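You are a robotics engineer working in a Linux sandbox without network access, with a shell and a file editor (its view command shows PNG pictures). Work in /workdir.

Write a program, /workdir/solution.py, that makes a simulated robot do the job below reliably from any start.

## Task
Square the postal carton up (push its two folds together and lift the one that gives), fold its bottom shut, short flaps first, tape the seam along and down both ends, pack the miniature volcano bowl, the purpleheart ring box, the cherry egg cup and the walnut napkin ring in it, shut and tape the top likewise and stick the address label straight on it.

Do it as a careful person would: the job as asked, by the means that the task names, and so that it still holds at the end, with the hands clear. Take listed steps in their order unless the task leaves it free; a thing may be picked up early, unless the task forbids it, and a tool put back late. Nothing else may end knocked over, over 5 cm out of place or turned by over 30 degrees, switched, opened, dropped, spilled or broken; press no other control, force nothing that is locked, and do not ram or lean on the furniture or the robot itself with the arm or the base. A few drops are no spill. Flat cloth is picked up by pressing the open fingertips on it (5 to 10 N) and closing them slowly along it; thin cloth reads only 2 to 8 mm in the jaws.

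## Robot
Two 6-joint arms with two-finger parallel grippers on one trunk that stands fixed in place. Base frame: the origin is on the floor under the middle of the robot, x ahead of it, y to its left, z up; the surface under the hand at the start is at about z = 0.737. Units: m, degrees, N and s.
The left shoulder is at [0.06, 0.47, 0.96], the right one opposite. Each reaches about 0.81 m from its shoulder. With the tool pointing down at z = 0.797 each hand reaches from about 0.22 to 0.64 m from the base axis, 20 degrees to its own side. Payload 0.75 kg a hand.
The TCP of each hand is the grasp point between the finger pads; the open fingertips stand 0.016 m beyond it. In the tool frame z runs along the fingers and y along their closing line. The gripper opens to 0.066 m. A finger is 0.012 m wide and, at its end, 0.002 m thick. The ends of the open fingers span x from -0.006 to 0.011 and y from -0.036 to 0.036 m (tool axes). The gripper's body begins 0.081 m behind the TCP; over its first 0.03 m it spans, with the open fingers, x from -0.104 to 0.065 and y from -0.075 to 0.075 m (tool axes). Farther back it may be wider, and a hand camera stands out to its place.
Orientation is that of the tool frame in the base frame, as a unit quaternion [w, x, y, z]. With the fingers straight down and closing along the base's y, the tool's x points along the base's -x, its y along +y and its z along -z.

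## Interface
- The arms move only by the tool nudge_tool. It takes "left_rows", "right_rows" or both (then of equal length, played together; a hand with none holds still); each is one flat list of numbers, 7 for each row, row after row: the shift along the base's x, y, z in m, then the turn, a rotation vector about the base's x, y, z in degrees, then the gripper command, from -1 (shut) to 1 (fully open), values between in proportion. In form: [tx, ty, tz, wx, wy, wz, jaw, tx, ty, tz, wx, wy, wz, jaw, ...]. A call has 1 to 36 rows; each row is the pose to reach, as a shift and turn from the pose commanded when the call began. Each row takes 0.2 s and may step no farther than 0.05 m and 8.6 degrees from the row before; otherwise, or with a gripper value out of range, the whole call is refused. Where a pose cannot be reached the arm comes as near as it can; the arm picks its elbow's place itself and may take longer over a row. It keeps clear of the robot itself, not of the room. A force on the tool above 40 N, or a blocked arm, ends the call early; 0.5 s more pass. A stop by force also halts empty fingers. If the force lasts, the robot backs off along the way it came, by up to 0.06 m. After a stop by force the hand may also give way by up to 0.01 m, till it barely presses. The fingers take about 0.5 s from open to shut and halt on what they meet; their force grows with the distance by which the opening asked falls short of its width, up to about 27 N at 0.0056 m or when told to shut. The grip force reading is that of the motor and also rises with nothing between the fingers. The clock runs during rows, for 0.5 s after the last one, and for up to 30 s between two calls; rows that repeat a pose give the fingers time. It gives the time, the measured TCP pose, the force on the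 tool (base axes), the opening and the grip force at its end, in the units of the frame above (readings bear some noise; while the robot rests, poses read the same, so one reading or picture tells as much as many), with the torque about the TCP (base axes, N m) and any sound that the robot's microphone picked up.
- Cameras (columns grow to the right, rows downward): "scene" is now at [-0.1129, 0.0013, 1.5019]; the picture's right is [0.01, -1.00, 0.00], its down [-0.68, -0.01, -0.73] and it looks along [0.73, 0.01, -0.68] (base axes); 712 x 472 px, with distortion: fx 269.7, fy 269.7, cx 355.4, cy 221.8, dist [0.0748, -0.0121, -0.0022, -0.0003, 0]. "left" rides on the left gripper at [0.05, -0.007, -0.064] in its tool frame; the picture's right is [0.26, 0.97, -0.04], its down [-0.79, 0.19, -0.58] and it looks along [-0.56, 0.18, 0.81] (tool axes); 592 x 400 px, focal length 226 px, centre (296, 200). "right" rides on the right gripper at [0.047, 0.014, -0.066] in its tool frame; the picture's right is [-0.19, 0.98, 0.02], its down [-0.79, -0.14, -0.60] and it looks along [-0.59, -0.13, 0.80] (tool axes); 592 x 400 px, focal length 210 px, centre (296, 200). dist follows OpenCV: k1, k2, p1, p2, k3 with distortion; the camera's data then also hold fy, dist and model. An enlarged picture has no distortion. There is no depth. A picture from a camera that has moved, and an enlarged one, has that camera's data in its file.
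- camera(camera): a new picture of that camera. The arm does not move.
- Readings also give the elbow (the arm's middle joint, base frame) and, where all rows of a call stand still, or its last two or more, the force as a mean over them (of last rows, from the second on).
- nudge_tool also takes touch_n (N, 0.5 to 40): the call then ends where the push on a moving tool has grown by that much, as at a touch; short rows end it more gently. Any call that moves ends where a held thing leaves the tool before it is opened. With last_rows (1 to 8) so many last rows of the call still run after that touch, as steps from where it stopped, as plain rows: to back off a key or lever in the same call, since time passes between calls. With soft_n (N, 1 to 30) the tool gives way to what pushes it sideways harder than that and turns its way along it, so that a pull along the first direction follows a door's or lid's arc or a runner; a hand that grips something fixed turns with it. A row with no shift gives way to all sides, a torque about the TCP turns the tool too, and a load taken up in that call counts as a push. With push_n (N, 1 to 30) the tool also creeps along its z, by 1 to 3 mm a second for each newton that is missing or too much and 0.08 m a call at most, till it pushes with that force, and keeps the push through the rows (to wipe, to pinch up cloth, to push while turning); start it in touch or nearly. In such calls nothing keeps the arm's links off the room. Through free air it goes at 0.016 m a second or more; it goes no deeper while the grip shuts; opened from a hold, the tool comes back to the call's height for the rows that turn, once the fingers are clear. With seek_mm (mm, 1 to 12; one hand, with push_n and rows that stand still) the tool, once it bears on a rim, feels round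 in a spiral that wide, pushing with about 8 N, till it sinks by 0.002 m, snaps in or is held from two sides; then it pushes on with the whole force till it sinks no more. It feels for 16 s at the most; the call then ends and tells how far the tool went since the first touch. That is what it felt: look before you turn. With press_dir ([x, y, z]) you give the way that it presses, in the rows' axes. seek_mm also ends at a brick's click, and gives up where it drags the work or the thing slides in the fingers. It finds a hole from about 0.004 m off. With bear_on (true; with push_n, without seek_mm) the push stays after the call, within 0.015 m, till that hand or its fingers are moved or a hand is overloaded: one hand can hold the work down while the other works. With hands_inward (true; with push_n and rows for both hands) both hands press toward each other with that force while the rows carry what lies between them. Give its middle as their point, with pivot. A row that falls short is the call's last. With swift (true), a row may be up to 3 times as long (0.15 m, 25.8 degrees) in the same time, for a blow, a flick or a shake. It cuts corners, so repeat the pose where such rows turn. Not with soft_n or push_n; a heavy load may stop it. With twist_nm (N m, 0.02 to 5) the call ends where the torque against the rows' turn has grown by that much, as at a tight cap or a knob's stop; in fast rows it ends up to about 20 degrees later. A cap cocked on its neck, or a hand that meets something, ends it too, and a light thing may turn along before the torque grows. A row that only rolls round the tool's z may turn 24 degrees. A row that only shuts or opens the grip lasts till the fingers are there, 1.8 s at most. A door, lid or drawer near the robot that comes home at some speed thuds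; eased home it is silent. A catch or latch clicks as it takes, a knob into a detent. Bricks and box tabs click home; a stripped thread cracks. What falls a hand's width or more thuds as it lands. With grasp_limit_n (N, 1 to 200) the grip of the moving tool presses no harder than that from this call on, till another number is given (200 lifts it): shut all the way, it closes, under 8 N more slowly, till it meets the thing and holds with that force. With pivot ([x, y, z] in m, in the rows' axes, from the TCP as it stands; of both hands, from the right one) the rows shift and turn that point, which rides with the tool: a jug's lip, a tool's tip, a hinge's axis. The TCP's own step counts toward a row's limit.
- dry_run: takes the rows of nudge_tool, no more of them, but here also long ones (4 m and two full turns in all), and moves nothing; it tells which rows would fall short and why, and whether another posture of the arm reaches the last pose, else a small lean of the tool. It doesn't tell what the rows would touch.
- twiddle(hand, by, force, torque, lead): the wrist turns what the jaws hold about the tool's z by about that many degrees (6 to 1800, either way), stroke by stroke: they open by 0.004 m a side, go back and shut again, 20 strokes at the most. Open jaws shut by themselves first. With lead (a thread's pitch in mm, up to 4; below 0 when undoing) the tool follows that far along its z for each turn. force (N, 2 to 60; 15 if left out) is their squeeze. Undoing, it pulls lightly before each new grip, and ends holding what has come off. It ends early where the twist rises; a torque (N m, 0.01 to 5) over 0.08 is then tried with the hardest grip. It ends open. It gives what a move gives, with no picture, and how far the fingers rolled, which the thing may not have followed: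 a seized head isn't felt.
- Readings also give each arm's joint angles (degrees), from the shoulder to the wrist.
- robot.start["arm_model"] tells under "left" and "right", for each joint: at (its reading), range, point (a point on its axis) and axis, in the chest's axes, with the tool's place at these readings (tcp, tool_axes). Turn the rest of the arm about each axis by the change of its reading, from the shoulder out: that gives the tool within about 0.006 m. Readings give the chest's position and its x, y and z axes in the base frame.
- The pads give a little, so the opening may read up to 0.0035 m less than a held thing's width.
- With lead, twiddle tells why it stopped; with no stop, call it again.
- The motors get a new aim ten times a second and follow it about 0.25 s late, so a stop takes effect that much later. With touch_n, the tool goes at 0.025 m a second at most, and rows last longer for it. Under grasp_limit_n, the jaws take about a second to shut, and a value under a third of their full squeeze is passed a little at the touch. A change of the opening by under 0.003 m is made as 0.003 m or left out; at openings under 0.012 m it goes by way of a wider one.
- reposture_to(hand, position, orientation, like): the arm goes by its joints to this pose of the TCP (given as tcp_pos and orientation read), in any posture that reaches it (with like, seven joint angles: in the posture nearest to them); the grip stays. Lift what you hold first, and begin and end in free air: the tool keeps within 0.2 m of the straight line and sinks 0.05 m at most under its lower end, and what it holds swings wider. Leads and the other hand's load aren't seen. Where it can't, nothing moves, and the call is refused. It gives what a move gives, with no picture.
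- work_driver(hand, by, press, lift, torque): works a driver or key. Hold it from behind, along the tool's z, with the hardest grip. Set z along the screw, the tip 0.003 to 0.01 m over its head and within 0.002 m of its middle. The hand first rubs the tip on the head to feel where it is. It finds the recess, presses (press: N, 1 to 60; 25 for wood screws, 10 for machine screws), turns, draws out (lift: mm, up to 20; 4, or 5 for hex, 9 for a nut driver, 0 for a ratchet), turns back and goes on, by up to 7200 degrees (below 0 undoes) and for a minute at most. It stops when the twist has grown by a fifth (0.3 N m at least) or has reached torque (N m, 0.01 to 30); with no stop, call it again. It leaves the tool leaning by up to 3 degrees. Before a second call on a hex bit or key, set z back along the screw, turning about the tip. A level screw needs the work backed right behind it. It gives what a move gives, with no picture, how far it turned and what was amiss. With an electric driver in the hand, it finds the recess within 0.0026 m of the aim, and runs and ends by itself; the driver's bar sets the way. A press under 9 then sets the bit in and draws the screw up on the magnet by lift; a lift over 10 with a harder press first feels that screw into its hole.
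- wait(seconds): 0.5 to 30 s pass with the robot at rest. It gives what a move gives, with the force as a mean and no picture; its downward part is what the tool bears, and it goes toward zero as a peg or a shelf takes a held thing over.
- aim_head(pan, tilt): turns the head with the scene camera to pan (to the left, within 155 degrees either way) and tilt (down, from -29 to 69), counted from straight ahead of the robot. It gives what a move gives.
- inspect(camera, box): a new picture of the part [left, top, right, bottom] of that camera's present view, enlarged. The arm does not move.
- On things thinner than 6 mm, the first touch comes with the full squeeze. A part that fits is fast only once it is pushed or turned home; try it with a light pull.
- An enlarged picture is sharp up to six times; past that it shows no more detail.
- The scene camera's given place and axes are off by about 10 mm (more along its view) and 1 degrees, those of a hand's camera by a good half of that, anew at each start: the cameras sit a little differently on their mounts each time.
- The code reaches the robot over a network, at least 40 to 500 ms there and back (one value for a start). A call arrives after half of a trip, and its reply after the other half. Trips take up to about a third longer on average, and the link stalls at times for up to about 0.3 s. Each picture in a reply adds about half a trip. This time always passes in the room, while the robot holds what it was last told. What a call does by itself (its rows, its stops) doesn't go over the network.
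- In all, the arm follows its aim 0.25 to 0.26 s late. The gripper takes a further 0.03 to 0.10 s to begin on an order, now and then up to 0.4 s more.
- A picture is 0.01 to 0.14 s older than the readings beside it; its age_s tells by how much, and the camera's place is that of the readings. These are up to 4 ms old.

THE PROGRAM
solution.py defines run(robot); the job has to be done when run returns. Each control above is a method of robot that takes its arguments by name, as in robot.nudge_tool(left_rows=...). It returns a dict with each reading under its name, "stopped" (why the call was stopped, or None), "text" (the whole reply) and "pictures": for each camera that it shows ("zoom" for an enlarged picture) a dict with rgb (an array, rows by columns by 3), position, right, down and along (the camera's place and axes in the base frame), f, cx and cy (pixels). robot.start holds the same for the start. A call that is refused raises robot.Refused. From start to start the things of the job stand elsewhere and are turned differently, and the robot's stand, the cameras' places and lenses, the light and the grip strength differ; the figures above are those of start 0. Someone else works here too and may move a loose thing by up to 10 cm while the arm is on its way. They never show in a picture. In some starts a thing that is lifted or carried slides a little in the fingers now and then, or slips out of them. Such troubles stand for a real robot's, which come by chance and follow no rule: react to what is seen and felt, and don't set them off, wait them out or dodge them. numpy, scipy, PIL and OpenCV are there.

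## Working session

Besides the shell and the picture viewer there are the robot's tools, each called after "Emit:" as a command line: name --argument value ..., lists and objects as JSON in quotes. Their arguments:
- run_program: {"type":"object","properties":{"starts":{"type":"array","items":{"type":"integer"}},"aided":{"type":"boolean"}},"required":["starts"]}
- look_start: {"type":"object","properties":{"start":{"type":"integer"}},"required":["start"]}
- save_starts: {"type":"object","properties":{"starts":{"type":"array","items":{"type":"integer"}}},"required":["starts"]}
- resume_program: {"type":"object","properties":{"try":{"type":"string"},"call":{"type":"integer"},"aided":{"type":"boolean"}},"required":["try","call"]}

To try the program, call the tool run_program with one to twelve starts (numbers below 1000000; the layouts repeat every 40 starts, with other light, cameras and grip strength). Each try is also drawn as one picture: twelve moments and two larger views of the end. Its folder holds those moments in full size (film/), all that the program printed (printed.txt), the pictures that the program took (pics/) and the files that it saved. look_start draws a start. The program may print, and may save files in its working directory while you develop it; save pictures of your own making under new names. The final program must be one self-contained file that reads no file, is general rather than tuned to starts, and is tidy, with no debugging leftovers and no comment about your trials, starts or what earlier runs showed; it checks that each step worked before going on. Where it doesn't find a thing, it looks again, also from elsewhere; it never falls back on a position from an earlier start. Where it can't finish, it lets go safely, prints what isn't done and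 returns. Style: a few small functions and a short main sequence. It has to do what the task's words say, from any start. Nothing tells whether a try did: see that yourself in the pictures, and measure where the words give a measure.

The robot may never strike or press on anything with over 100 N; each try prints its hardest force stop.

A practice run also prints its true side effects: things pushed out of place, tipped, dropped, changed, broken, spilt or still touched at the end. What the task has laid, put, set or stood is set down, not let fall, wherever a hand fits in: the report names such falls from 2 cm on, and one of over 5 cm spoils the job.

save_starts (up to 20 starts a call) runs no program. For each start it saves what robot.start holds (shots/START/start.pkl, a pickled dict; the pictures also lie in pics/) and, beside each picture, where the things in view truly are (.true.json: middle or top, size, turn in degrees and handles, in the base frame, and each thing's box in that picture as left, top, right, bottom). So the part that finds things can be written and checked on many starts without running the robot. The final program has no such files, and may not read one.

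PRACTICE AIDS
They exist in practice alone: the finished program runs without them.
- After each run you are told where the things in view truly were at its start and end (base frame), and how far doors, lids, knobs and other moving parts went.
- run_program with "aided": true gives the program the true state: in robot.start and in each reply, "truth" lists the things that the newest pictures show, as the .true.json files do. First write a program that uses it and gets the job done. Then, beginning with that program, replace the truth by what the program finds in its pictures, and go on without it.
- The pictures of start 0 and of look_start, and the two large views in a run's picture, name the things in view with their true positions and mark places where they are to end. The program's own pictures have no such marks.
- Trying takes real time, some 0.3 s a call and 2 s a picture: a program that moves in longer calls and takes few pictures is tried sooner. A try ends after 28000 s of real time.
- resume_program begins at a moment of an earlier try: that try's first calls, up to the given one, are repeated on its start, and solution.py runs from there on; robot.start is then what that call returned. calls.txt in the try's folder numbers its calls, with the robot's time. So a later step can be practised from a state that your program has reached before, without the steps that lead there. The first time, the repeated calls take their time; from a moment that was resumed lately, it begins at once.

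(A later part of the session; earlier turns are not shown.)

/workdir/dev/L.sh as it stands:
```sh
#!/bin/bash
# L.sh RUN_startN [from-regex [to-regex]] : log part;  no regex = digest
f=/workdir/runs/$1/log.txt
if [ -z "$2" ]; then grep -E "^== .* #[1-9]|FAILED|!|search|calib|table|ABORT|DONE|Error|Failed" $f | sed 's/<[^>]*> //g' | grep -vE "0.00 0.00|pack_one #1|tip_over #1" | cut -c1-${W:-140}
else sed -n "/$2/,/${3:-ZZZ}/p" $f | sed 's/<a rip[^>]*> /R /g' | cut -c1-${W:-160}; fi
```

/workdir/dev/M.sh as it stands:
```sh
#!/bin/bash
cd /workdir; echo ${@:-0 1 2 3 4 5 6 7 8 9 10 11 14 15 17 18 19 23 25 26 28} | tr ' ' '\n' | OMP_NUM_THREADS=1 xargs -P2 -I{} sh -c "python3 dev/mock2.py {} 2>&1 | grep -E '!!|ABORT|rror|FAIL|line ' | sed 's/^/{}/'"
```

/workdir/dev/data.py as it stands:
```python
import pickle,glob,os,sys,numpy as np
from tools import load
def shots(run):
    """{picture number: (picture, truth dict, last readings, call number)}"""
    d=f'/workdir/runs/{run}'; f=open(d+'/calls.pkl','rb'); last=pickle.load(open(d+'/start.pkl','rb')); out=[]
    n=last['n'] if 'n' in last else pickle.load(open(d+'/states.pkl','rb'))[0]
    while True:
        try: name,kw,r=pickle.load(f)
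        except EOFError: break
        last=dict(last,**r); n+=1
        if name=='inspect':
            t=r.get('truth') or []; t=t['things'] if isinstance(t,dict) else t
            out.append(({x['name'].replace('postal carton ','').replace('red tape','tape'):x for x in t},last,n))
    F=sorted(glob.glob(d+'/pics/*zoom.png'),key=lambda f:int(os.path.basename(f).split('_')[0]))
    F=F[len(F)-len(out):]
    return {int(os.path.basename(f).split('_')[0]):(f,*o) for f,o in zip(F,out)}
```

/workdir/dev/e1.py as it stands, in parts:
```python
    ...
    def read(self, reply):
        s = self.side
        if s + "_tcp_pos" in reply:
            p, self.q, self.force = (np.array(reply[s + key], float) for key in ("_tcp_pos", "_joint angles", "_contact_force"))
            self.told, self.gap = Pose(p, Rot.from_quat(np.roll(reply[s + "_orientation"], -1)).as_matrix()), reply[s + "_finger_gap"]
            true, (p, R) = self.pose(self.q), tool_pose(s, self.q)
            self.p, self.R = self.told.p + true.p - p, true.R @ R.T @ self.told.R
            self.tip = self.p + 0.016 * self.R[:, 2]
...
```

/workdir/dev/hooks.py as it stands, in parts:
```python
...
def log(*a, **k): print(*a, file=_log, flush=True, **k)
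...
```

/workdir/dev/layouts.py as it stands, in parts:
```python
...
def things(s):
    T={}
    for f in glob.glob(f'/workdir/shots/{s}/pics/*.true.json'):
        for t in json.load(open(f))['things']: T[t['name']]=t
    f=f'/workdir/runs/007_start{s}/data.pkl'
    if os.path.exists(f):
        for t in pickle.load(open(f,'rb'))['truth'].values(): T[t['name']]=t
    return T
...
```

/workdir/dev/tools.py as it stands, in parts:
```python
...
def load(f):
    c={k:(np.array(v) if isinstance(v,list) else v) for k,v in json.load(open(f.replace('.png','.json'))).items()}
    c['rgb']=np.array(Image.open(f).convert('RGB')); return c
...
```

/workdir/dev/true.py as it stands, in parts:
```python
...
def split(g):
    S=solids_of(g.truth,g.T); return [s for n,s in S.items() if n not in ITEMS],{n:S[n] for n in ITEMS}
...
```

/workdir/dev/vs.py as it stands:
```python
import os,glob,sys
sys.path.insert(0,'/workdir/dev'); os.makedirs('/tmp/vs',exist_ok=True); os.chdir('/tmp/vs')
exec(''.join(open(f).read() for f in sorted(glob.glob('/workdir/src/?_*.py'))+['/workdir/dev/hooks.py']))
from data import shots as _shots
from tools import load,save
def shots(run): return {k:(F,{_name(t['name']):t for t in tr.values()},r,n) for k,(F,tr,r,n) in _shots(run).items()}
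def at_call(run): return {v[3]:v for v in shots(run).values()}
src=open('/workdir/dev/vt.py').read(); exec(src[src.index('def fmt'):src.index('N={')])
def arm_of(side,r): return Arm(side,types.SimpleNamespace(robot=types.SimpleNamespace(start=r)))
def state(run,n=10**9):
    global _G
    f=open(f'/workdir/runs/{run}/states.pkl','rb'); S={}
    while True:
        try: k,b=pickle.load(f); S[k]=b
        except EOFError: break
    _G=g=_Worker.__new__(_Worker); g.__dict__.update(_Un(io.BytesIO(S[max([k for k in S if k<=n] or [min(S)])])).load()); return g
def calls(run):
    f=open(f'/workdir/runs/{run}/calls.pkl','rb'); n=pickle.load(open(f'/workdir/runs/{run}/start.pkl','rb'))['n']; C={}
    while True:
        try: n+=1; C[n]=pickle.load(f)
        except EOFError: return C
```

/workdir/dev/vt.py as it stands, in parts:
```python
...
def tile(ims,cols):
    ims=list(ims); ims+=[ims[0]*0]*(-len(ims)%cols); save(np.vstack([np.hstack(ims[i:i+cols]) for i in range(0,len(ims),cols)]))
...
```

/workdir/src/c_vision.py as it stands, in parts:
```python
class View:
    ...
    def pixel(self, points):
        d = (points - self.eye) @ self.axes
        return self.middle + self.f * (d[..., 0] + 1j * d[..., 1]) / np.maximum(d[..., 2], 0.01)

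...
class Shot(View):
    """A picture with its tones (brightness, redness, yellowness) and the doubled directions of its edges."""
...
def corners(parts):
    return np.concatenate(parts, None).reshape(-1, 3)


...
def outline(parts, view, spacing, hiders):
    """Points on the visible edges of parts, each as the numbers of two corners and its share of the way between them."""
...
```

Emit:
run_program --starts '[0,1,2,5,14,15,23,28]' --aided true

```text
start 0: the program ran to its end; ended at 782 s after 383 calls; force stops 0; side effects: none; picture: runs/083_start0/film.png
truly, at the start (base frame, m): postal carton middle [0.467, -0.113, 0.739], turned -94.0 degrees; miniature volcano bowl middle [0.357, 0.158, 0.747], turned 10.0 degrees; postal carton inside top [0.423, -0.11, 0.816], turned -94.0 degrees; purpleheart ring box middle [0.351, 0.088, 0.756], turned 14.0 degrees; cherry egg cup middle [0.471, 0.107, 0.757], turned 139.0 degrees; walnut napkin ring middle [0.294, -0.045, 0.753], turned 65.0 degrees; address label middle [0.606, 0.053, 0.812], turned -82.0 degrees; jaw screw middle [0.425, 0.255, 0.771], turned 157.0 degrees; jaw screw middle [0.467, 0.237, 0.771], turned 157.0 degrees; jaw screw middle [0.509, 0.219, 0.771], turned 157.0 degrees; postal carton back bottom flap middle [0.369, -0.257, 0.748], turned to 0.0 degrees (shut 90.0, open 0.0); screw rack middle [0.509, 0.219, 0.756], turned -113.0 degrees; postal carton front bottom flap middle [0.379, -0.107, 0.739], turned to 0.0 degrees (shut 90.0, open 0.0); red hex key middle [0.601, 0.18, 0.794], turned -113.0 degrees; jaw screw middle [0.551, 0.201, 0.771], turned 157.0 degrees; postal carton left bottom flap middle [0.384, -0.077, 0.745], turned to 0.0 degrees (shut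 90.0, open 0.0)
truly, at the end (base frame, m): postal carton middle [0.408, -0.045, 0.845], turned -108.0 degrees; miniature volcano bowl middle [0.439, 0.165, 0.747], turned 88.0 degrees; postal carton inside top [0.341, -0.104, 0.849], turned -108.0 degrees; purpleheart ring box middle [0.339, 0.285, 0.756], turned 14.0 degrees; cherry egg cup middle [0.471, 0.107, 0.757], turned 139.0 degrees; walnut napkin ring middle [0.304, 0.202, 0.753], turned 65.0 degrees; address label middle [0.606, 0.053, 0.812], turned -82.0 degrees; dovetail jaw middle [0.389, 0.498, 0.751], turned -13.0 degrees; dovetail jaw middle [0.344, 0.587, 0.751], turned 70.0 degrees; jaw screw middle [0.425, 0.255, 0.771], turned 157.0 degrees; postal carton left top flap middle [0.466, -0.14, 0.953], turned to -0.2 degrees (shut 90.0, open 0.0); postal carton back top flap middle [0.444, -0.219, 0.846], turned to 0.0 degrees (shut 90.0, open 0.0); postal carton left wall middle [0.385, -0.114, 0.952], turned to 87.5 degrees (shut 90.0, open 0.0); red tape gun middle [0.447, -0.448, 0.766], turned 5.0 degrees; jaw screw middle [0.467, 0.237, 0.771], turned 157.0 degrees; dovetail jaw middle [0.489, 0.602, 0.751], turned 145.0 degrees
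truly, parts that move: postal carton back bottom flap turns from 90 (shut) to 0 (open) degrees: 0 at the start, -11.5 to 90.5 on the way, 90.2 at the end; postal carton front bottom flap turns from 90 (shut) to 0 (open) degrees: 0 at the start, -1.4 to 90.5 on the way, 90.3 at the end; postal carton left bottom flap turns from 90 (shut) to 0 (open) degrees: 0 at the start, 0 to 152.3 on the way, 91.2 at the end; postal carton right bottom flap turns from 90 (shut) to 0 (open) degrees: -0 at the start, -0 to 150.2 on the way, 90.4 at the end; postal carton left wall turns from 90 (shut) to 0 (open) degrees: 2 at the start, 2 to 135 on the way, 87.5 at the end; postal carton left top flap turns from 90 (shut) to 0 (open) degrees: 0 at the start, -0.3 to 0 on the way, -0.2 at the end; postal carton front top flap turns from 90 (shut) to 0 (open) degrees: 0 at the start, 0 to 5.6 on the way, 1.4 at the end; postal carton back wall turns from 90 (shut) to 0 (open) degrees: 178 at the start, 45 to 178 on the way, 92.5 at the end

start 1: the program ran to its end; ended at 1179 s after 650 calls; force stops 0; side effects: none; picture: runs/083_start1/film.png
truly, at the start (base frame, m): postal carton middle [0.474, -0.067, 0.744], turned -71.0 degrees; miniature volcano bowl middle [0.301, 0.241, 0.752], turned -43.0 degrees; postal carton inside top [0.432, -0.081, 0.821], turned -71.0 degrees; purpleheart ring box middle [0.323, 0.156, 0.764], turned -64.0 degrees; cherry egg cup middle [0.391, 0.23, 0.762], turned -84.0 degrees; walnut napkin ring middle [0.425, 0.111, 0.758], turned -93.0 degrees; address label middle [0.564, 0.174, 0.818], turned -98.0 degrees; postal carton left bottom flap middle [0.384, -0.066, 0.751], turned to 0.0 degrees (shut 90.0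, open 0.0); postal carton front bottom flap middle [0.39, -0.096, 0.744], turned to 0.0 degrees (shut 90.0, open 0.0); postal carton left wall middle [0.464, -0.038, 0.751], turned to 2.0 degrees (shut 90.0, open 0.0); postal carton back bottom flap middle [0.44, -0.237, 0.753], turned to 0.0 degrees (shut 90.0, open 0.0); jaw screw middle [0.352, 0.354, 0.776], turned 170.0 degrees; jaw screw middle [0.397, 0.346, 0.776], turned 170.0 degrees; postal carton back wall middle [0.523, -0.208, 0.753], turned to 178.0 degrees (shut 90.0, open 0.0); postal carton left top flap middle [0.544, -0.01, 0.751], turned to 0.0 degrees (shut 90.0, open 0.0); red hex key middle [0.541, 0.32, 0.799], turned -100.0 degrees
truly, at the end (base frame, m): postal carton middle [0.422, -0.028, 0.795], turned -17.0 degrees; miniature volcano bowl middle [0.371, -0.058, 0.76], turned -77.0 degrees; postal carton inside top [0.399, -0.101, 0.75], turned -17.0 degrees; purpleheart ring box middle [0.369, -0.126, 0.77], turned 156.0 degrees; cherry egg cup middle [0.433, -0.076, 0.768], turned -129.0 degrees; walnut napkin ring middle [0.429, -0.143, 0.765], turned 121.0 degrees; address label middle [0.413, -0.07, 0.847], turned -107.0 degrees; jaw screw middle [0.352, 0.354, 0.776], turned 170.0 degrees; jaw screw middle [0.397, 0.346, 0.776], turned 170.0 degrees; jaw screw middle [0.443, 0.337, 0.776], turned 170.0 degrees; dovetail jaw middle [0.32, 0.596, 0.756], turned 93.0 degrees; dovetail jaw middle [0.415, 0.542, 0.756], turned 11.0 degrees; screw rack middle [0.443, 0.337, 0.761], turned -100.0 degrees; red hex key middle [0.541, 0.32, 0.799], turned -100.0 degrees; red tape gun middle [0.502, -0.382, 0.771], turned -13.0 degrees; dovetail jaw middle [0.443, 0.669, 0.756], turned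 93.0 degrees
truly, parts that move: postal carton left bottom flap turns from 90 (shut) to 0 (open) degrees: 0 at the start, 0 to 154.4 on the way, 89.7 at the end; postal carton front bottom flap turns from 90 (shut) to 0 (open) degrees: 0 at the start, -1.3 to 90.5 on the way, 90 at the end; postal carton left wall turns from 90 (shut) to 0 (open) degrees: 2 at the start, 2 to 135 on the way, 87.4 at the end; postal carton back bottom flap turns from 90 (shut) to 0 (open) degrees: 0 at the start, -11.9 to 90.5 on the way, 90 at the end; postal carton back wall turns from 90 (shut) to 0 (open) degrees: 178 at the start, 45 to 178 on the way, 92.6 at the end; postal carton left top flap turns from 90 (shut) to 0 (open) degrees: 0 at the start, -0.5 to 154.2 on the way, 91 at the end; postal carton front top flap turns from 90 (shut) to 0 (open) degrees: 0 at the start, -39.3 to 90.4 on the way, 90.1 at the end; postal carton back top flap turns from 90 (shut) to 0 (open) degrees: 0 at the start, -45.2 to 90.4 on the way, 90.2 at the end

start 2: the program ran to its end; ended at 1087 s after 578 calls; force stops 0; side effects: none; picture: runs/083_start2/film.png
truly, at the start (base frame, m): postal carton middle [0.393, -0.05, 0.733], turned -85.0 degrees; miniature volcano bowl middle [0.38, 0.093, 0.743], turned 91.0 degrees; postal carton inside top [0.348, -0.053, 0.81], turned -85.0 degrees; purpleheart ring box middle [0.287, 0.197, 0.753], turned 43.0 degrees; cherry egg cup middle [0.319, 0.107, 0.752], turned 112.0 degrees; walnut napkin ring middle [0.352, 0.182, 0.747], turned -61.0 degrees; address label middle [0.532, 0.149, 0.807], turned -113.0 degrees; postal carton back bottom flap middle [0.316, -0.206, 0.742], turned to 0.0 degrees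 (shut 90.0, open 0.0); postal carton front bottom flap middle [0.304, -0.057, 0.733], turned to 0.0 degrees (shut 90.0, open 0.0); postal carton left bottom flap middle [0.305, -0.026, 0.74], turned to 0.0 degrees (shut 90.0, open 0.0); postal carton back wall middle [0.405, -0.199, 0.742], turned to 178.0 degrees (shut 90.0, open 0.0); postal carton left wall middle [0.39, -0.019, 0.74], turned to 2.0 degrees (shut 90.0, open 0.0); postal carton back top flap middle [0.493, -0.192, 0.742], turned to 0.0 degrees (shut 90.0, open 0.0); postal carton front top flap middle [0.481, -0.042, 0.733], turned to 0.0 degrees (shut 90.0, open 0.0); postal carton left top flap middle [0.475, -0.013, 0.74], turned to 0.0 degrees (shut 90.0, open 0.0); jaw screw middle [0.333, 0.316, 0.766], turned -169.0 degrees
truly, at the end (base frame, m): postal carton middle [0.408, -0.044, 0.84], turned -108.0 degrees; miniature volcano bowl middle [0.34, 0.247, 0.743], turned 87.0 degrees; postal carton inside top [0.342, -0.103, 0.843], turned -108.0 degrees; purpleheart ring box middle [0.496, 0.269, 0.753], turned 123.0 degrees; cherry egg cup middle [0.425, 0.221, 0.753], turned 110.0 degrees; walnut napkin ring middle [0.351, 0.186, 0.747], turned -62.0 degrees; address label middle [0.532, 0.149, 0.807], turned -113.0 degrees; jaw screw middle [0.333, 0.316, 0.766], turned -169.0 degrees; jaw screw middle [0.378, 0.324, 0.766], turned -169.0 degrees; dovetail jaw middle [0.233, 0.522, 0.745], turned -37.0 degrees; red hex key middle [0.521, 0.351, 0.789], turned -79.0 degrees; jaw screw middle [0.423, 0.333, 0.766], turned -169.0 degrees; dovetail jaw middle [0.3, 0.586, 0.745], turned 103.0 degrees; jaw screw middle [0.468, 0.341, 0.766], turned -169.0 degrees; screw rack middle [0.423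, 0.333, 0.75], turned -79.0 degrees; postal carton left top flap middle [0.466, -0.139, 0.947], turned to -0.3 degrees (shut 90.0, open 0.0)
truly, parts that move: postal carton back bottom flap turns from 90 (shut) to 0 (open) degrees: 0 at the start, -13.6 to 90.6 on the way, 90.3 at the end; postal carton front bottom flap turns from 90 (shut) to 0 (open) degrees: 0 at the start, -1.2 to 90.6 on the way, 90.4 at the end; postal carton left bottom flap turns from 90 (shut) to 0 (open) degrees: 0 at the start, 0 to 153.7 on the way, 92 at the end; postal carton back wall turns from 90 (shut) to 0 (open) degrees: 178 at the start, 52.1 to 178 on the way, 92.6 at the end; postal carton left wall turns from 90 (shut) to 0 (open) degrees: 2 at the start, 2 to 127.9 on the way, 87.4 at the end; postal carton back top flap turns from 90 (shut) to 0 (open) degrees: 0 at the start, -2.4 to 2.1 on the way, 0.6 at the end; postal carton front top flap turns from 90 (shut) to 0 (open) degrees: 0 at the start, -0.4 to 8 on the way, 1.2 at the end; postal carton left top flap turns from 90 (shut) to 0 (open) degrees: 0 at the start, -0.3 to 0 on the way, -0.3 at the end

start 5: the program ran to its end; ended at 1936 s after 909 calls; force stops 0; side effects: none; picture: runs/083_start5/film.png
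truly, at the start (base frame, m): postal carton middle [0.396, -0.035, 0.734], turned -73.0 degrees; miniature volcano bowl middle [0.499, 0.179, 0.743], turned -91.0 degrees; postal carton inside top [0.353, -0.048, 0.81], turned -73.0 degrees; purpleheart ring box middle [0.402, 0.139, 0.753], turned 153.0 degrees; cherry egg cup middle [0.471, 0.268, 0.753], turned 171.0 degrees; walnut napkin ring middle [0.358, 0.233, 0.748], turned 145.0 degrees; address label middle [0.616, 0.198, 0.807], turned -100.0 degrees; red hex key middle [0.52, 0.393, 0.789], turned -74.0 degrees; jaw screw middle [0.38, 0.352, 0.766], turned -164.0 degrees; jaw screw middle [0.424, 0.365, 0.766], turned -164.0 degrees; jaw screw middle [0.336, 0.339, 0.766], turned -164.0 degrees; jaw screw middle [0.468, 0.378, 0.766], turned -164.0 degrees; screw rack middle [0.424, 0.365, 0.75], turned -74.0 degrees; postal carton left bottom flap middle [0.306, -0.03, 0.74], turned to 0.0 degrees (shut 90.0, open 0.0); postal carton front bottom flap middle [0.311, -0.06, 0.734], turned to 0.0 degrees (shut 90.0, open 0.0); label feeder middle [0.641, 0.194, 0.769], turned -100.0 degrees
truly, at the end (base frame, m): postal carton middle [0.423, -0.052, 0.784], turned -19.0 degrees; miniature volcano bowl middle [0.36, -0.081, 0.75], turned -82.0 degrees; purpleheart ring box middle [0.379, -0.152, 0.759], turned -37.0 degrees; cherry egg cup middle [0.434, -0.1, 0.759], turned 152.0 degrees; walnut napkin ring middle [0.423, -0.171, 0.755], turned 3.0 degrees; address label middle [0.41, -0.095, 0.837], turned -107.0 degrees; jaw screw middle [0.336, 0.339, 0.766], turned -164.0 degrees; jaw screw middle [0.38, 0.352, 0.766], turned -164.0 degrees; jaw screw middle [0.424, 0.365, 0.766], turned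 -164.0 degrees; red hex key middle [0.52, 0.393, 0.789], turned -74.0 degrees; jaw screw middle [0.468, 0.378, 0.766], turned -164.0 degrees; screw rack middle [0.424, 0.365, 0.75], turned -74.0 degrees; dovetail jaw middle [0.428, 0.547, 0.745], turned -27.0 degrees; red tape gun middle [0.458, -0.352, 0.761], turned 5.0 degrees; dovetail jaw middle [0.492, 0.629, 0.745], turned 90.0 degrees; dovetail jaw middle [0.33, 0.723, 0.745], turned 30.0 degrees
truly, parts that move: postal carton left bottom flap turns from 90 (shut) to 0 (open) degrees: 0 at the start, 0 to 156 on the way, 89.7 at the end; postal carton front bottom flap turns from 90 (shut) to 0 (open) degrees: 0 at the start, -1.4 to 90.5 on the way, 90 at the end; postal carton left wall turns from 90 (shut) to 0 (open) degrees: 2 at the start, 2 to 135 on the way, 87.6 at the end; postal carton left top flap turns from 90 (shut) to 0 (open) degrees: 0 at the start, -0.8 to 159.4 on the way, 94.4 at the end; postal carton front top flap turns from 90 (shut) to 0 (open) degrees: 0 at the start, -36.7 to 90.5 on the way, 90.4 at the end; postal carton back wall turns from 90 (shut) to 0 (open) degrees: 178 at the start, 45 to 178 on the way, 92.4 at the end; postal carton back top flap turns from 90 (shut) to 0 (open) degrees: 0 at the start, -45.8 to 90.4 on the way, 90.2 at the end; postal carton back bottom flap turns from 90 (shut) to 0 (open) degrees: 0 at the start, -10.5 to 90.6 on the way, 90 at the end

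start 14: the program ran to its end; ended at 1384 s after 666 calls; force stops 0; side effects: none; picture: runs/083_start14/film.png
truly, at the start (base frame, m): postal carton middle [0.423, -0.08, 0.736], turned -85.0 degrees; miniature volcano bowl middle [0.333, 0.197, 0.744], turned -9.0 degrees; postal carton inside top [0.378, -0.083, 0.813], turned -85.0 degrees; purpleheart ring box middle [0.289, 0.101, 0.754], turned 87.0 degrees; cherry egg cup middle [0.36, 0.09, 0.755], turned -6.0 degrees; walnut napkin ring middle [0.437, 0.192, 0.75], turned -70.0 degrees; address label middle [0.605, 0.156, 0.809], turned -87.0 degrees; red hex key middle [0.534, 0.286, 0.791], turned -107.0 degrees; jaw screw middle [0.394, 0.329, 0.768], turned 163.0 degrees; jaw screw middle [0.438, 0.315, 0.768], turned 163.0 degrees; jaw screw middle [0.35, 0.343, 0.768], turned 163.0 degrees; jaw screw middle [0.482, 0.302, 0.768], turned 163.0 degrees; screw rack middle [0.438, 0.315, 0.753], turned -107.0 degrees; postal carton left bottom flap middle [0.336, -0.057, 0.742], turned to 0.0 degrees (shut 90.0, open 0.0); postal carton front bottom flap middle [0.334, -0.087, 0.736], turned to 0.0 degrees (shut 90.0, open 0.0); postal carton left wall middle [0.42, -0.05, 0.742], turned to 2.0 degrees (shut 90.0, open 0.0)
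truly, at the end (base frame, m): postal carton middle [0.399, -0.065, 0.787], turned -9.0 degrees; miniature volcano bowl middle [0.353, -0.104, 0.751], turned 115.0 degrees; cherry egg cup middle [0.417, -0.115, 0.761], turned -3.0 degrees; walnut napkin ring middle [0.422, -0.182, 0.757], turned 149.0 degrees; address label middle [0.396, -0.112, 0.839], turned -99.0 degrees; jaw screw middle [0.35, 0.343, 0.768], turned 163.0 degrees; dovetail jaw middle [0.36, 0.461, 0.748], turned -6.0 degrees; jaw screw middle [0.394, 0.329, 0.768], turned 163.0 degrees; jaw screw middle [0.438, 0.315, 0.768], turned 163.0 degrees; dovetail jaw middle [0.435, 0.557, 0.748], turned 142.0 degrees; dovetail jaw middle [0.377, 0.606, 0.748], turned 66.0 degrees; screw rack middle [0.438, 0.315, 0.753], turned -107.0 degrees; red hex key middle [0.534, 0.286, 0.791], turned -107.0 degrees; jaw screw middle [0.482, 0.302, 0.768], turned 163.0 degrees; postal carton back top flap middle [0.386, -0.18, 0.837], turned to 90.2 degrees (shut 90.0, open 0.0); red tape gun middle [0.53, -0.436, 0.763], turned 18.0 degrees
truly, parts that move: postal carton left bottom flap turns from 90 (shut) to 0 (open) degrees: 0 at the start, 0 to 152.5 on the way, 89.7 at the end; postal carton front bottom flap turns from 90 (shut) to 0 (open) degrees: 0 at the start, -1.2 to 90.5 on the way, 90 at the end; postal carton left wall turns from 90 (shut) to 0 (open) degrees: 2 at the start, 2 to 135 on the way, 87.5 at the end; postal carton left top flap turns from 90 (shut) to 0 (open) degrees: 0 at the start, 0 to 151.9 on the way, 90.1 at the end; postal carton front top flap turns from 90 (shut) to 0 (open) degrees: 0 at the start, -37.3 to 90.4 on the way, 90.3 at the end; postal carton back wall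 turns from 90 (shut) to 0 (open) degrees: 178 at the start, 45 to 178 on the way, 92.5 at the end; postal carton back top flap turns from 90 (shut) to 0 (open) degrees: 0 at the start, -42 to 90.3 on the way, 90.2 at the end; postal carton back bottom flap turns from 90 (shut) to 0 (open) degrees: 0 at the start, -10.6 to 90.5 on the way, 90 at the end

start 15: the program ran to its end; ended at 707 s after 453 calls; force stops 1, the hardest at 43 N; side effects: none; picture: runs/083_start15/film.png
truly, at the start (base frame, m): postal carton middle [0.386, -0.164, 0.743], turned 5.0 degrees; miniature volcano bowl middle [0.399, 0.034, 0.752], turned 169.0 degrees; postal carton inside top [0.39, -0.208, 0.82], turned 5.0 degrees; purpleheart ring box middle [0.372, 0.152, 0.762], turned 170.0 degrees; cherry egg cup middle [0.311, 0.004, 0.762], turned 22.0 degrees; walnut napkin ring middle [0.308, 0.147, 0.757], turned 29.0 degrees; address label middle [0.5, 0.074, 0.817], turned -90.0 degrees; postal carton left wall middle [0.356, -0.166, 0.75], turned to 2.0 degrees (shut 90.0, open 0.0); postal carton left bottom flap middle [0.363, -0.251, 0.75], turned to 0.0 degrees (shut 90.0, open 0.0); postal carton front bottom flap middle [0.393, -0.252, 0.743], turned to 0.0 degrees (shut 90.0, open 0.0); postal carton left top flap middle [0.35, -0.081, 0.75], turned to 0.0 degrees (shut 90.0, open 0.0); postal carton front top flap middle [0.379, -0.075, 0.743], turned to 0.0 degrees (shut 90.0, open 0.0); postal carton back wall middle [0.536, -0.152, 0.752], turned to 178.0 degrees (shut 90.0, open 0.0); postal carton back bottom flap middle [0.543, -0.24, 0.752], turned to 0.0 degrees (shut 90.0, open 0.0); red tape gun middle [0.456, -0.381, 0.77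], turned -22.0 degrees; red hex key middle [0.516, 0.214, 0.798], turned -117.0 degrees
truly, at the end (base frame, m): postal carton middle [0.34, -0.054, 0.743], turned -73.0 degrees; miniature volcano bowl middle [0.382, 0.102, 0.752], turned -129.0 degrees; postal carton inside top [0.298, -0.067, 0.82], turned -73.0 degrees; purpleheart ring box middle [0.443, 0.163, 0.762], turned 153.0 degrees; cherry egg cup middle [0.29, 0.174, 0.761], turned 106.0 degrees; walnut napkin ring middle [0.31, 0.221, 0.757], turned 40.0 degrees; address label middle [0.5, 0.074, 0.817], turned -90.0 degrees; jaw screw middle [0.344, 0.299, 0.775], turned 153.0 degrees; dovetail jaw middle [0.385, 0.523, 0.755], turned -42.0 degrees; dovetail jaw middle [0.384, 0.654, 0.755], turned 84.0 degrees; screw rack middle [0.426, 0.258, 0.76], turned -117.0 degrees; red tape gun middle [0.453, -0.389, 0.77], turned -15.0 degrees; red hex key middle [0.516, 0.214, 0.798], turned -117.0 degrees; dovetail jaw middle [0.533, 0.602, 0.755], turned 72.0 degrees
truly, parts that move: postal carton left wall turns from 90 (shut) to 0 (open) degrees: 2 at the start, 2 to 2 on the way, 2 at the end; postal carton left bottom flap turns from 90 (shut) to 0 (open) degrees: 0 at the start, 0 to 0 on the way, 0 at the end; postal carton front bottom flap turns from 90 (shut) to 0 (open) degrees: 0 at the start, 0 to 0 on the way, 0 at the end; postal carton left top flap turns from 90 (shut) to 0 (open) degrees: 0 at the start, 0 to 0 on the way, 0 at the end; postal carton front top flap turns from 90 (shut) to 0 (open) degrees: 0 at the start, 0 to 0.1 on the way, 0.1 at the end; postal carton back wall turns from 90 (shut) to 0 (open) degrees: 178 at the start, 178 to 178 on the way, 178 at the end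; postal carton back bottom flap turns from 90 (shut) to 0 (open) degrees: 0 at the start, 0 to 0 on the way, -0 at the end; postal carton back top flap turns from 90 (shut) to 0 (open) degrees: 0 at the start, 0 to 0 on the way, 0 at the end

start 23: the program ran to its end; ended at 1127 s after 625 calls; force stops 0; side effects: none; picture: runs/083_start23/film.png
truly, at the start (base frame, m): postal carton middle [0.464, -0.086, 0.748], turned -92.0 degrees; miniature volcano bowl middle [0.308, 0.203, 0.757], turned 6.0 degrees; postal carton inside top [0.42, -0.085, 0.825], turned -92.0 degrees; purpleheart ring box middle [0.367, 0.11, 0.767], turned -79.0 degrees; cherry egg cup middle [0.395, 0.184, 0.767], turned 90.0 degrees; walnut napkin ring middle [0.436, 0.104, 0.762], turned -62.0 degrees; address label middle [0.56, 0.132, 0.821], turned -82.0 degrees; jaw screw middle [0.415, 0.323, 0.78], turned 167.0 degrees; jaw screw middle [0.37, 0.333, 0.78], turned 167.0 degrees; red hex key middle [0.557, 0.29, 0.803], turned -103.0 degrees; jaw screw middle [0.459, 0.313, 0.78], turned 167.0 degrees; postal carton front bottom flap middle [0.376, -0.083, 0.748], turned to 0.0 degrees (shut 90.0, open 0.0); postal carton left bottom flap middle [0.381, -0.053, 0.754], turned to 0.0 degrees (shut 90.0, open 0.0); postal carton back bottom flap middle [0.37, -0.233, 0.757], turned to 0.0 degrees (shut 90.0, open 0.0); jaw screw middle [0.504, 0.302, 0.78], turned 167.0 degrees; screw rack middle [0.459, 0.313, 0.765], turned -103.0 degrees
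truly, at the end (base frame, m): postal carton middle [0.423, -0.02, 0.799], turned -19.0 degrees; miniature volcano bowl middle [0.37, -0.049, 0.764], turned 104.0 degrees; postal carton inside top [0.399, -0.092, 0.754], turned -19.0 degrees; purpleheart ring box middle [0.368, -0.115, 0.773], turned 98.0 degrees; cherry egg cup middle [0.432, -0.068, 0.773], turned 77.0 degrees; walnut napkin ring middle [0.424, -0.137, 0.769], turned 152.0 degrees; address label middle [0.409, -0.065, 0.851], turned -106.0 degrees; jaw screw middle [0.37, 0.333, 0.78], turned 167.0 degrees; dovetail jaw middle [0.396, 0.516, 0.76], turned -32.0 degrees; jaw screw middle [0.415, 0.323, 0.78], turned 167.0 degrees; jaw screw middle [0.459, 0.313, 0.78], turned 167.0 degrees; dovetail jaw middle [0.356, 0.635, 0.76], turned 125.0 degrees; screw rack middle [0.459, 0.313, 0.765], turned -103.0 degrees; jaw screw middle [0.504, 0.302, 0.78], turned 167.0 degrees; red hex key middle [0.557, 0.29, 0.803], turned -103.0 degrees; dovetail jaw middle [0.484, 0.588, 0.76], turned 119.0 degrees
truly, parts that move: postal carton front bottom flap turns from 90 (shut) to 0 (open) degrees: 0 at the start, -1.4 to 90.4 on the way, 90 at the end; postal carton left bottom flap turns from 90 (shut) to 0 (open) degrees: 0 at the start, 0 to 153.8 on the way, 89.7 at the end; postal carton back bottom flap turns from 90 (shut) to 0 (open) degrees: 0 at the start, -6.9 to 90.4 on the way, 90 at the end; postal carton left wall turns from 90 (shut) to 0 (open) degrees: 2 at the start, 2 to 135 on the way, 88.8 at the end; postal carton left top flap turns from 90 (shut) to 0 (open) degrees: 0 at the start, 0 to 149.3 on the way, 90 at the end; postal carton front top flap turns from 90 (shut) to 0 (open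) degrees: 0 at the start, -35.1 to 90.3 on the way, 90.3 at the end; postal carton back wall turns from 90 (shut) to 0 (open) degrees: 178 at the start, 45 to 178 on the way, 91.2 at the end; postal carton back top flap turns from 90 (shut) to 0 (open) degrees: 0 at the start, -45.3 to 90.3 on the way, 90.2 at the end

start 28: the program ran to its end; ended at 632 s after 344 calls; force stops 0; side effects: none; picture: runs/083_start28/film.png
truly, at the start (base frame, m): postal carton middle [0.38, -0.021, 0.742], turned -87.0 degrees; miniature volcano bowl middle [0.284, 0.175, 0.75], turned 37.0 degrees; postal carton inside top [0.335, -0.023, 0.819], turned -87.0 degrees; purpleheart ring box middle [0.649, 0.098, 0.76], turned 5.0 degrees; cherry egg cup middle [0.365, 0.213, 0.762], turned 164.0 degrees; walnut napkin ring middle [0.398, 0.282, 0.755], turned -82.0 degrees; address label middle [0.563, 0.238, 0.815], turned -112.0 degrees; postal carton back wall middle [0.388, -0.17, 0.751], turned to 178.0 degrees (shut 90.0, open 0.0); postal carton back bottom flap middle [0.299, -0.175, 0.751], turned to 0.0 degrees (shut 90.0, open 0.0); postal carton left wall middle [0.378, 0.009, 0.748], turned to 2.0 degrees (shut 90.0, open 0.0); postal carton front bottom flap middle [0.291, -0.025, 0.742], turned to 0.0 degrees (shut 90.0, open 0.0); postal carton left bottom flap middle [0.293, 0.005, 0.748], turned to 0.0 degrees (shut 90.0, open 0.0); jaw screw middle [0.332, 0.392, 0.774], turned 178.0 degrees; jaw screw middle [0.378, 0.39, 0.774], turned 178.0 degrees; postal carton back top flap middle [0.477, -0.166, 0.751], turned to 0.0 degrees (shut 90.0, open 0.0); red hex key middle [0.524, 0.385, 0.797], turned -92.0 degrees
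truly, at the end (base frame, m): postal carton middle [0.412, -0.045, 0.849], turned -110.0 degrees; miniature volcano bowl middle [0.303, 0.284, 0.75], turned 56.0 degrees; postal carton inside top [0.344, -0.103, 0.852], turned -110.0 degrees; purpleheart ring box middle [0.649, 0.098, 0.76], turned 5.0 degrees; cherry egg cup middle [0.365, 0.213, 0.762], turned 164.0 degrees; walnut napkin ring middle [0.398, 0.282, 0.755], turned -82.0 degrees; address label middle [0.563, 0.238, 0.815], turned -112.0 degrees; jaw screw middle [0.332, 0.392, 0.774], turned 178.0 degrees; jaw screw middle [0.378, 0.39, 0.774], turned 178.0 degrees; red hex key middle [0.524, 0.385, 0.797], turned -92.0 degrees; screw rack middle [0.424, 0.389, 0.759], turned -92.0 degrees; dovetail jaw middle [0.309, 0.592, 0.754], turned 10.0 degrees; postal carton left top flap middle [0.467, -0.142, 0.956], turned to -0.3 degrees (shut 90.0, open 0.0); postal carton back top flap middle [0.444, -0.219, 0.849], turned to 1.2 degrees (shut 90.0, open 0.0); postal carton left wall middle [0.387, -0.113, 0.955], turned to 87.4 degrees (shut 90.0, open 0.0); postal carton back wall middle [0.36, -0.19, 0.849], turned to 92.6 degrees (shut 90.0, open 0.0)
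truly, parts that move: postal carton back wall turns from 90 (shut) to 0 (open) degrees: 178 at the start, 45 to 178 on the way, 92.6 at the end; postal carton back bottom flap turns from 90 (shut) to 0 (open) degrees: 0 at the start, -9.1 to 90.5 on the way, 90.4 at the end; postal carton left wall turns from 90 (shut) to 0 (open) degrees: 2 at the start, 2 to 135 on the way, 87.4 at the end; postal carton front bottom flap turns from 90 (shut) to 0 (open) degrees: 0 at the start, -1.2 to 90.5 on the way, 90.4 at the end; postal carton left bottom flap turns from 90 (shut) to 0 (open) degrees: 0 at the start, 0 to 154.1 on the way, 92.4 at the end; postal carton back top flap turns from 90 (shut) to 0 (open) degrees: 0 at the start, -1.1 to 6 on the way, 1.2 at the end; postal carton left top flap turns from 90 (shut) to 0 (open) degrees: 0 at the start, -0.3 to 0 on the way, -0.3 at the end; postal carton front top flap turns from 90 (shut) to 0 (open) degrees: 0 at the start, -0.2 to 6.3 on the way, 0.9 at the end
```

```bash
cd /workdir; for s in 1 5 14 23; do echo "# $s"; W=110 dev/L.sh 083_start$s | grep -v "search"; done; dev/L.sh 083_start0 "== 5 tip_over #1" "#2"
```

```text
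# 1
calib 45 0.59 2.4 | 4 2 4 11 7 2 | 5 6 0 3 -16 -8 3 0 -1 0 | 14 4 0 1 -36 -11 -36 -1 0 -1
table e -2.4
  ! 214 stopped in row 28 (left hand): the held thing left the tool
DONE
# 5
calib 42 0.59 1.6 | 4 2 -8 4 1 -8 | 15 -1 -0 -4 -37 -9 9 -3 -0 -0 | 1 -2 0 -2 -3 11 4 1 -0 1
table e 4.6
== 11 fold_short_flaps #1 call 557 t 1158 cpu 94
== 11 fold_short_flaps #2 call 566 t 1191 cpu 96
== 11 fold_short_flaps #3 call 575 t 1222 cpu 97
  !! centre box 27 -2 -23
  !! limit 578 left -7 sing 79 31 77 0 37 91 79 -95 n_code:88/centre_box:1122/carry_box:1109
  !! resync left 11 -3 76
  !! limit 580 left -7 sing 79 31 77 0 37 91 79 -95 n_code:88/centre_box:1122/carry_box:1109
  !! limit 581 left -9 sing 78 33 79 0 34 91 78 -94 n_code:88/centre_box:1122/carry_box:1110
  !! limit 582 left -7 sing 72 35 66 0 62 99 72 -110 n_code:88/centre_box:1122/carry_box:1111
  666 FAILED the tape gun does not follow the seam @1334: 426 -34 784 yaw -18 tilt 90 a 88 bb90 bf90 bl90 tb90
== 13 tape #1 call 684 t 1466 cpu 114
  741 FAILED the tape gun does not follow the seam @1334: 293 3 784 yaw -7 tilt 90 a 88 bb90 bf90 tb90 tf90 tl
== 13 tape #2 call 761 t 1620 cpu 133
  !! centre box -116 52 -7
DONE
# 14
calib 52 0.65 1.7 | 8 -2 6 -4 20 -3 | -4 -1 0 -1 8 -6 21 -2 5 -3 | -10 -2 0 3 42 -13 1 -0 -4 2
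table e 1.4
  !! centre box 57 -6 -4
DONE
# 23
calib 52 0.52 1.7 | 13 1 -13 1 -6 13 | -4 -7 0 -1 4 -9 -25 -0 2 -1 | -3 -3 -0 -7 15 -11 -8 -2 -2 2
table e 8.1
  !! limit 183 left -99 sing 73 60 55 0 37 20 73 -49 n:203/_run_code:88/fold_short_flaps:1067
  ! 183 stopped in row 29 (left hand): the held thing left the tool
  !! limit 189 left -99 sing 74 62 54 0 18 18 90 -41 n:203/_run_code:88/fold_short_flaps:1071
DONE
== 5 tip_over #1 call 344 t 719 cpu 71
  tip 142 -18
  345 FAILED a place is out of the left arm's reach @1140: 408 -45 845 yaw -108 tilt 87 a 88 
  351 carton 0.28 415 -101 -109 83 -0 -0 0 -0 | e 32 17 yaw -108 tilt 87 a 88 
== 5 tip_over #2 call 351 t 739 cpu 72
```

```bash
cd /workdir; for s in 0 2 28; do echo "# $s"; W=110 dev/L.sh 083_start$s | grep -vE "search|tip_over #|left arm's reach"; W=130 dev/L.sh 083_start$s "== 5 tip_over #0" "#1"; done; cd dev; cat > sh.py <<'E'
# sh.py RUN:CALL ... -> pics/m.png
from vs import *
A=[a.split(':') for a in sys.argv[1:]]; S={r:at_call(r) for r,_ in A}
ims=[cv2.putText(np.ascontiguousarray(cv2.resize(load(S[r][int(n)][0])['rgb'],(600,400),interpolation=cv2.INTER_AREA)),f'{r[9:]}:{n}',(2,16),0,.6,(255,255,0),2) for r,ns in A for n in ns.split(',')]
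tile(ims,2 if len(ims) in(1,2,4) else 3)
E
```

```text
# 0
calib 53 0.50 1.3 | 6 2 -0 -9 6 7 | 1 1 0 -2 -2 -4 39 1 -0 -1 | 7 1 -0 -3 -22 -3 14 -2 -0 1
table e 2.4
ABORT Traceback (most recent call last):
    raise Failed(reason)
== 5 tip_over #0 call 333 t 697 cpu 60
  tip 130 -18
  335 carton 0.31 422 -127 -17 92 90 90 90 90 | e -0 -2 yaw 163 tilt 90 a 88 bb90 bf90 bl92 br91
  339 tipped: 411 -45 857 yaw 69 tilt 92 a 88 bb90 bf90 bl91 | l 6 4 3 F -5 6 4 g 53 | r -0 0 0 F -3 -2 4 g 53
  search carton 0.25 0.42
  344 carton 0.28 415 -102 -109 83 -0 -0 -0 -0 | e 31 16 yaw -108 tilt 87 a 88 
== 5 tip_over #1 call 344 t 719 cpu 71
# 2
calib 55 0.55 1.6 | 14 4 0 15 -4 -15 | -8 -2 0 2 31 -16 -15 -1 2 -3 | -3 -2 0 6 6 -2 -31 -1 -4 3
table e 0.9
  !! centre box 39 -13 -19
== 4 tape #1 call 356 t 700 cpu 65
== 4 tape #2 call 436 t 846 cpu 79
ABORT Traceback (most recent call last):
    raise Failed(reason)
== 5 tip_over #0 call 528 t 1012 cpu 92
  tip 130 -18
  530 carton 0.32 394 -110 -19 92 98 100 98 99 | e -3 -5 yaw 162 tilt 90 a 87 bb90 bf90 bl93 br93
  534 tipped: 411 -44 852 yaw 70 tilt 92 a 87 bb90 bf90 bl92 | l 3 3 0 F -4 6 3 g 53 | r -1 -1 1 F -2 -2 4 g 53
  search carton 0.25 0.42
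  539 carton 0.33 414 -103 -109 83 -0 0 -0 -0 | e ? yaw -108 tilt 87 a -1 
== 5 tip_over #1 call 539 t 1034 cpu 102
# 28
calib 50 0.51 1.4 | -4 1 -10 -1 3 -3 | 6 -1 -0 2 -6 -13 -15 -2 1 0 | -10 -3 -0 5 16 19 5 4 -2 1
table e 0.8
  ! 186 stopped in row 28 (right hand): the held thing left the tool
ABORT Traceback (most recent call last):
    raise Failed(reason)
== 5 tip_over #0 call 294 t 556 cpu 50
  tip 130 -18
  296 carton 0.38 418 -125 -16 92 90 90 90 90 | e -4 -3 yaw 165 tilt 90 a 87 bb90 bf90 bl93 br94
  300 tipped: 413 -45 854 yaw -125 tilt 89 a 87 bb90 bf90 bl92 | l 5 3 2 F -0 2 2 g 53 | r 1 -1 2 F -1 -1 1 g 53
  search carton 0.35 0.49
  305 carton 0.38 414 -101 -110 83 -0 -0 0 -0 | e 28 16 yaw -110 tilt 87 a 87 
== 5 tip_over #1 call 305 t 578 cpu 62
```

```bash
cd /workdir/dev; sed -n '/^def fmt/,/^N={/p' vt.py; cat > ov.py <<'E'
# ov.py RUN:CALL ... : overlay of the carton as believed at the next saved state
from vs import *
ims=[]
for a in sys.argv[1:]:
    r,ns=a.split(':'); S=at_call(r)
    for n in map(int,ns.split(',')):
        k=min(int(x) for x in re.findall(r'#\d call (\d+)',open(f'/workdir/runs/{r}/log.txt').read()) if int(x)>=n)
        g=state(r,k); sh=Shot(load(S[n][0]),g.head.error); im=np.ascontiguousarray(sh.rgb.copy()); P=g.things['carton'].parts
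        a_,b,t=outline(P,sh,5,()); px=sh.pixel(corners(P))
        for p in px[a_]+t*(px[b]-px[a_]): cv2.circle(im,(round(p.real),round(p.imag)),1,(0,255,255),-1)
        ims.append(cv2.putText(np.ascontiguousarray(im[:,106:606]),f'{r[9:]}:{n}',(2,16),0,.6,(255,255,0),2))
tile(ims,3)
E
python3 ov.py 083_start0:344 083_start28:305 083_start5:557,566 083_start2:356,436 2>&1 | tail -3
```

```text
def fmt(v,d=0): return ' '.join(f'{x:.{d}f}' for x in v)
def draw(shot,parts,k=2,hiders=(),im=None,sp=4):
    if im is None: im=cv2.resize(shot.rgb,None,fx=k,fy=k,interpolation=cv2.INTER_CUBIC)
    a,b,t=outline(parts,shot,sp,hiders); P=shot.pixel(np.concatenate(parts,None).reshape(-1,3))
    for p in (P[a]+t*(P[b]-P[a])+.5+.5j)*k-.5-.5j: cv2.circle(im,(round(p.real),round(p.imag)),0 if k<2 else 1,(0,255,255),-1)
    return im
def crop(shot,parts,im,k=2,m=15,size=None):
    P=shot.pixel(np.concatenate(parts,None).reshape(-1,3))*k; c=V(P.real.min()+P.real.max(),P.imag.min()+P.imag.max())/2; h=max(np.ptp(P.real),np.ptp(P.imag))/2+m
    size=size or 300; s=size/2/h; return cv2.warpAffine(im,V([s,0,size/2-s*c[0]],[0,s,size/2-s*c[1]]),(size,size),flags=cv2.INTER_AREA)
def tile(ims,cols):
    ims=list(ims); ims+=[ims[0]*0]*(-len(ims)%cols); save(np.vstack([np.hstack(ims[i:i+cols]) for i in range(0,len(ims),cols)]))
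N={'volcano bowl':'miniature volcano bowl','ring box':'purpleheart ring box','egg cup':'cherry egg cup','napkin ring':'walnut napkin ring'}
```

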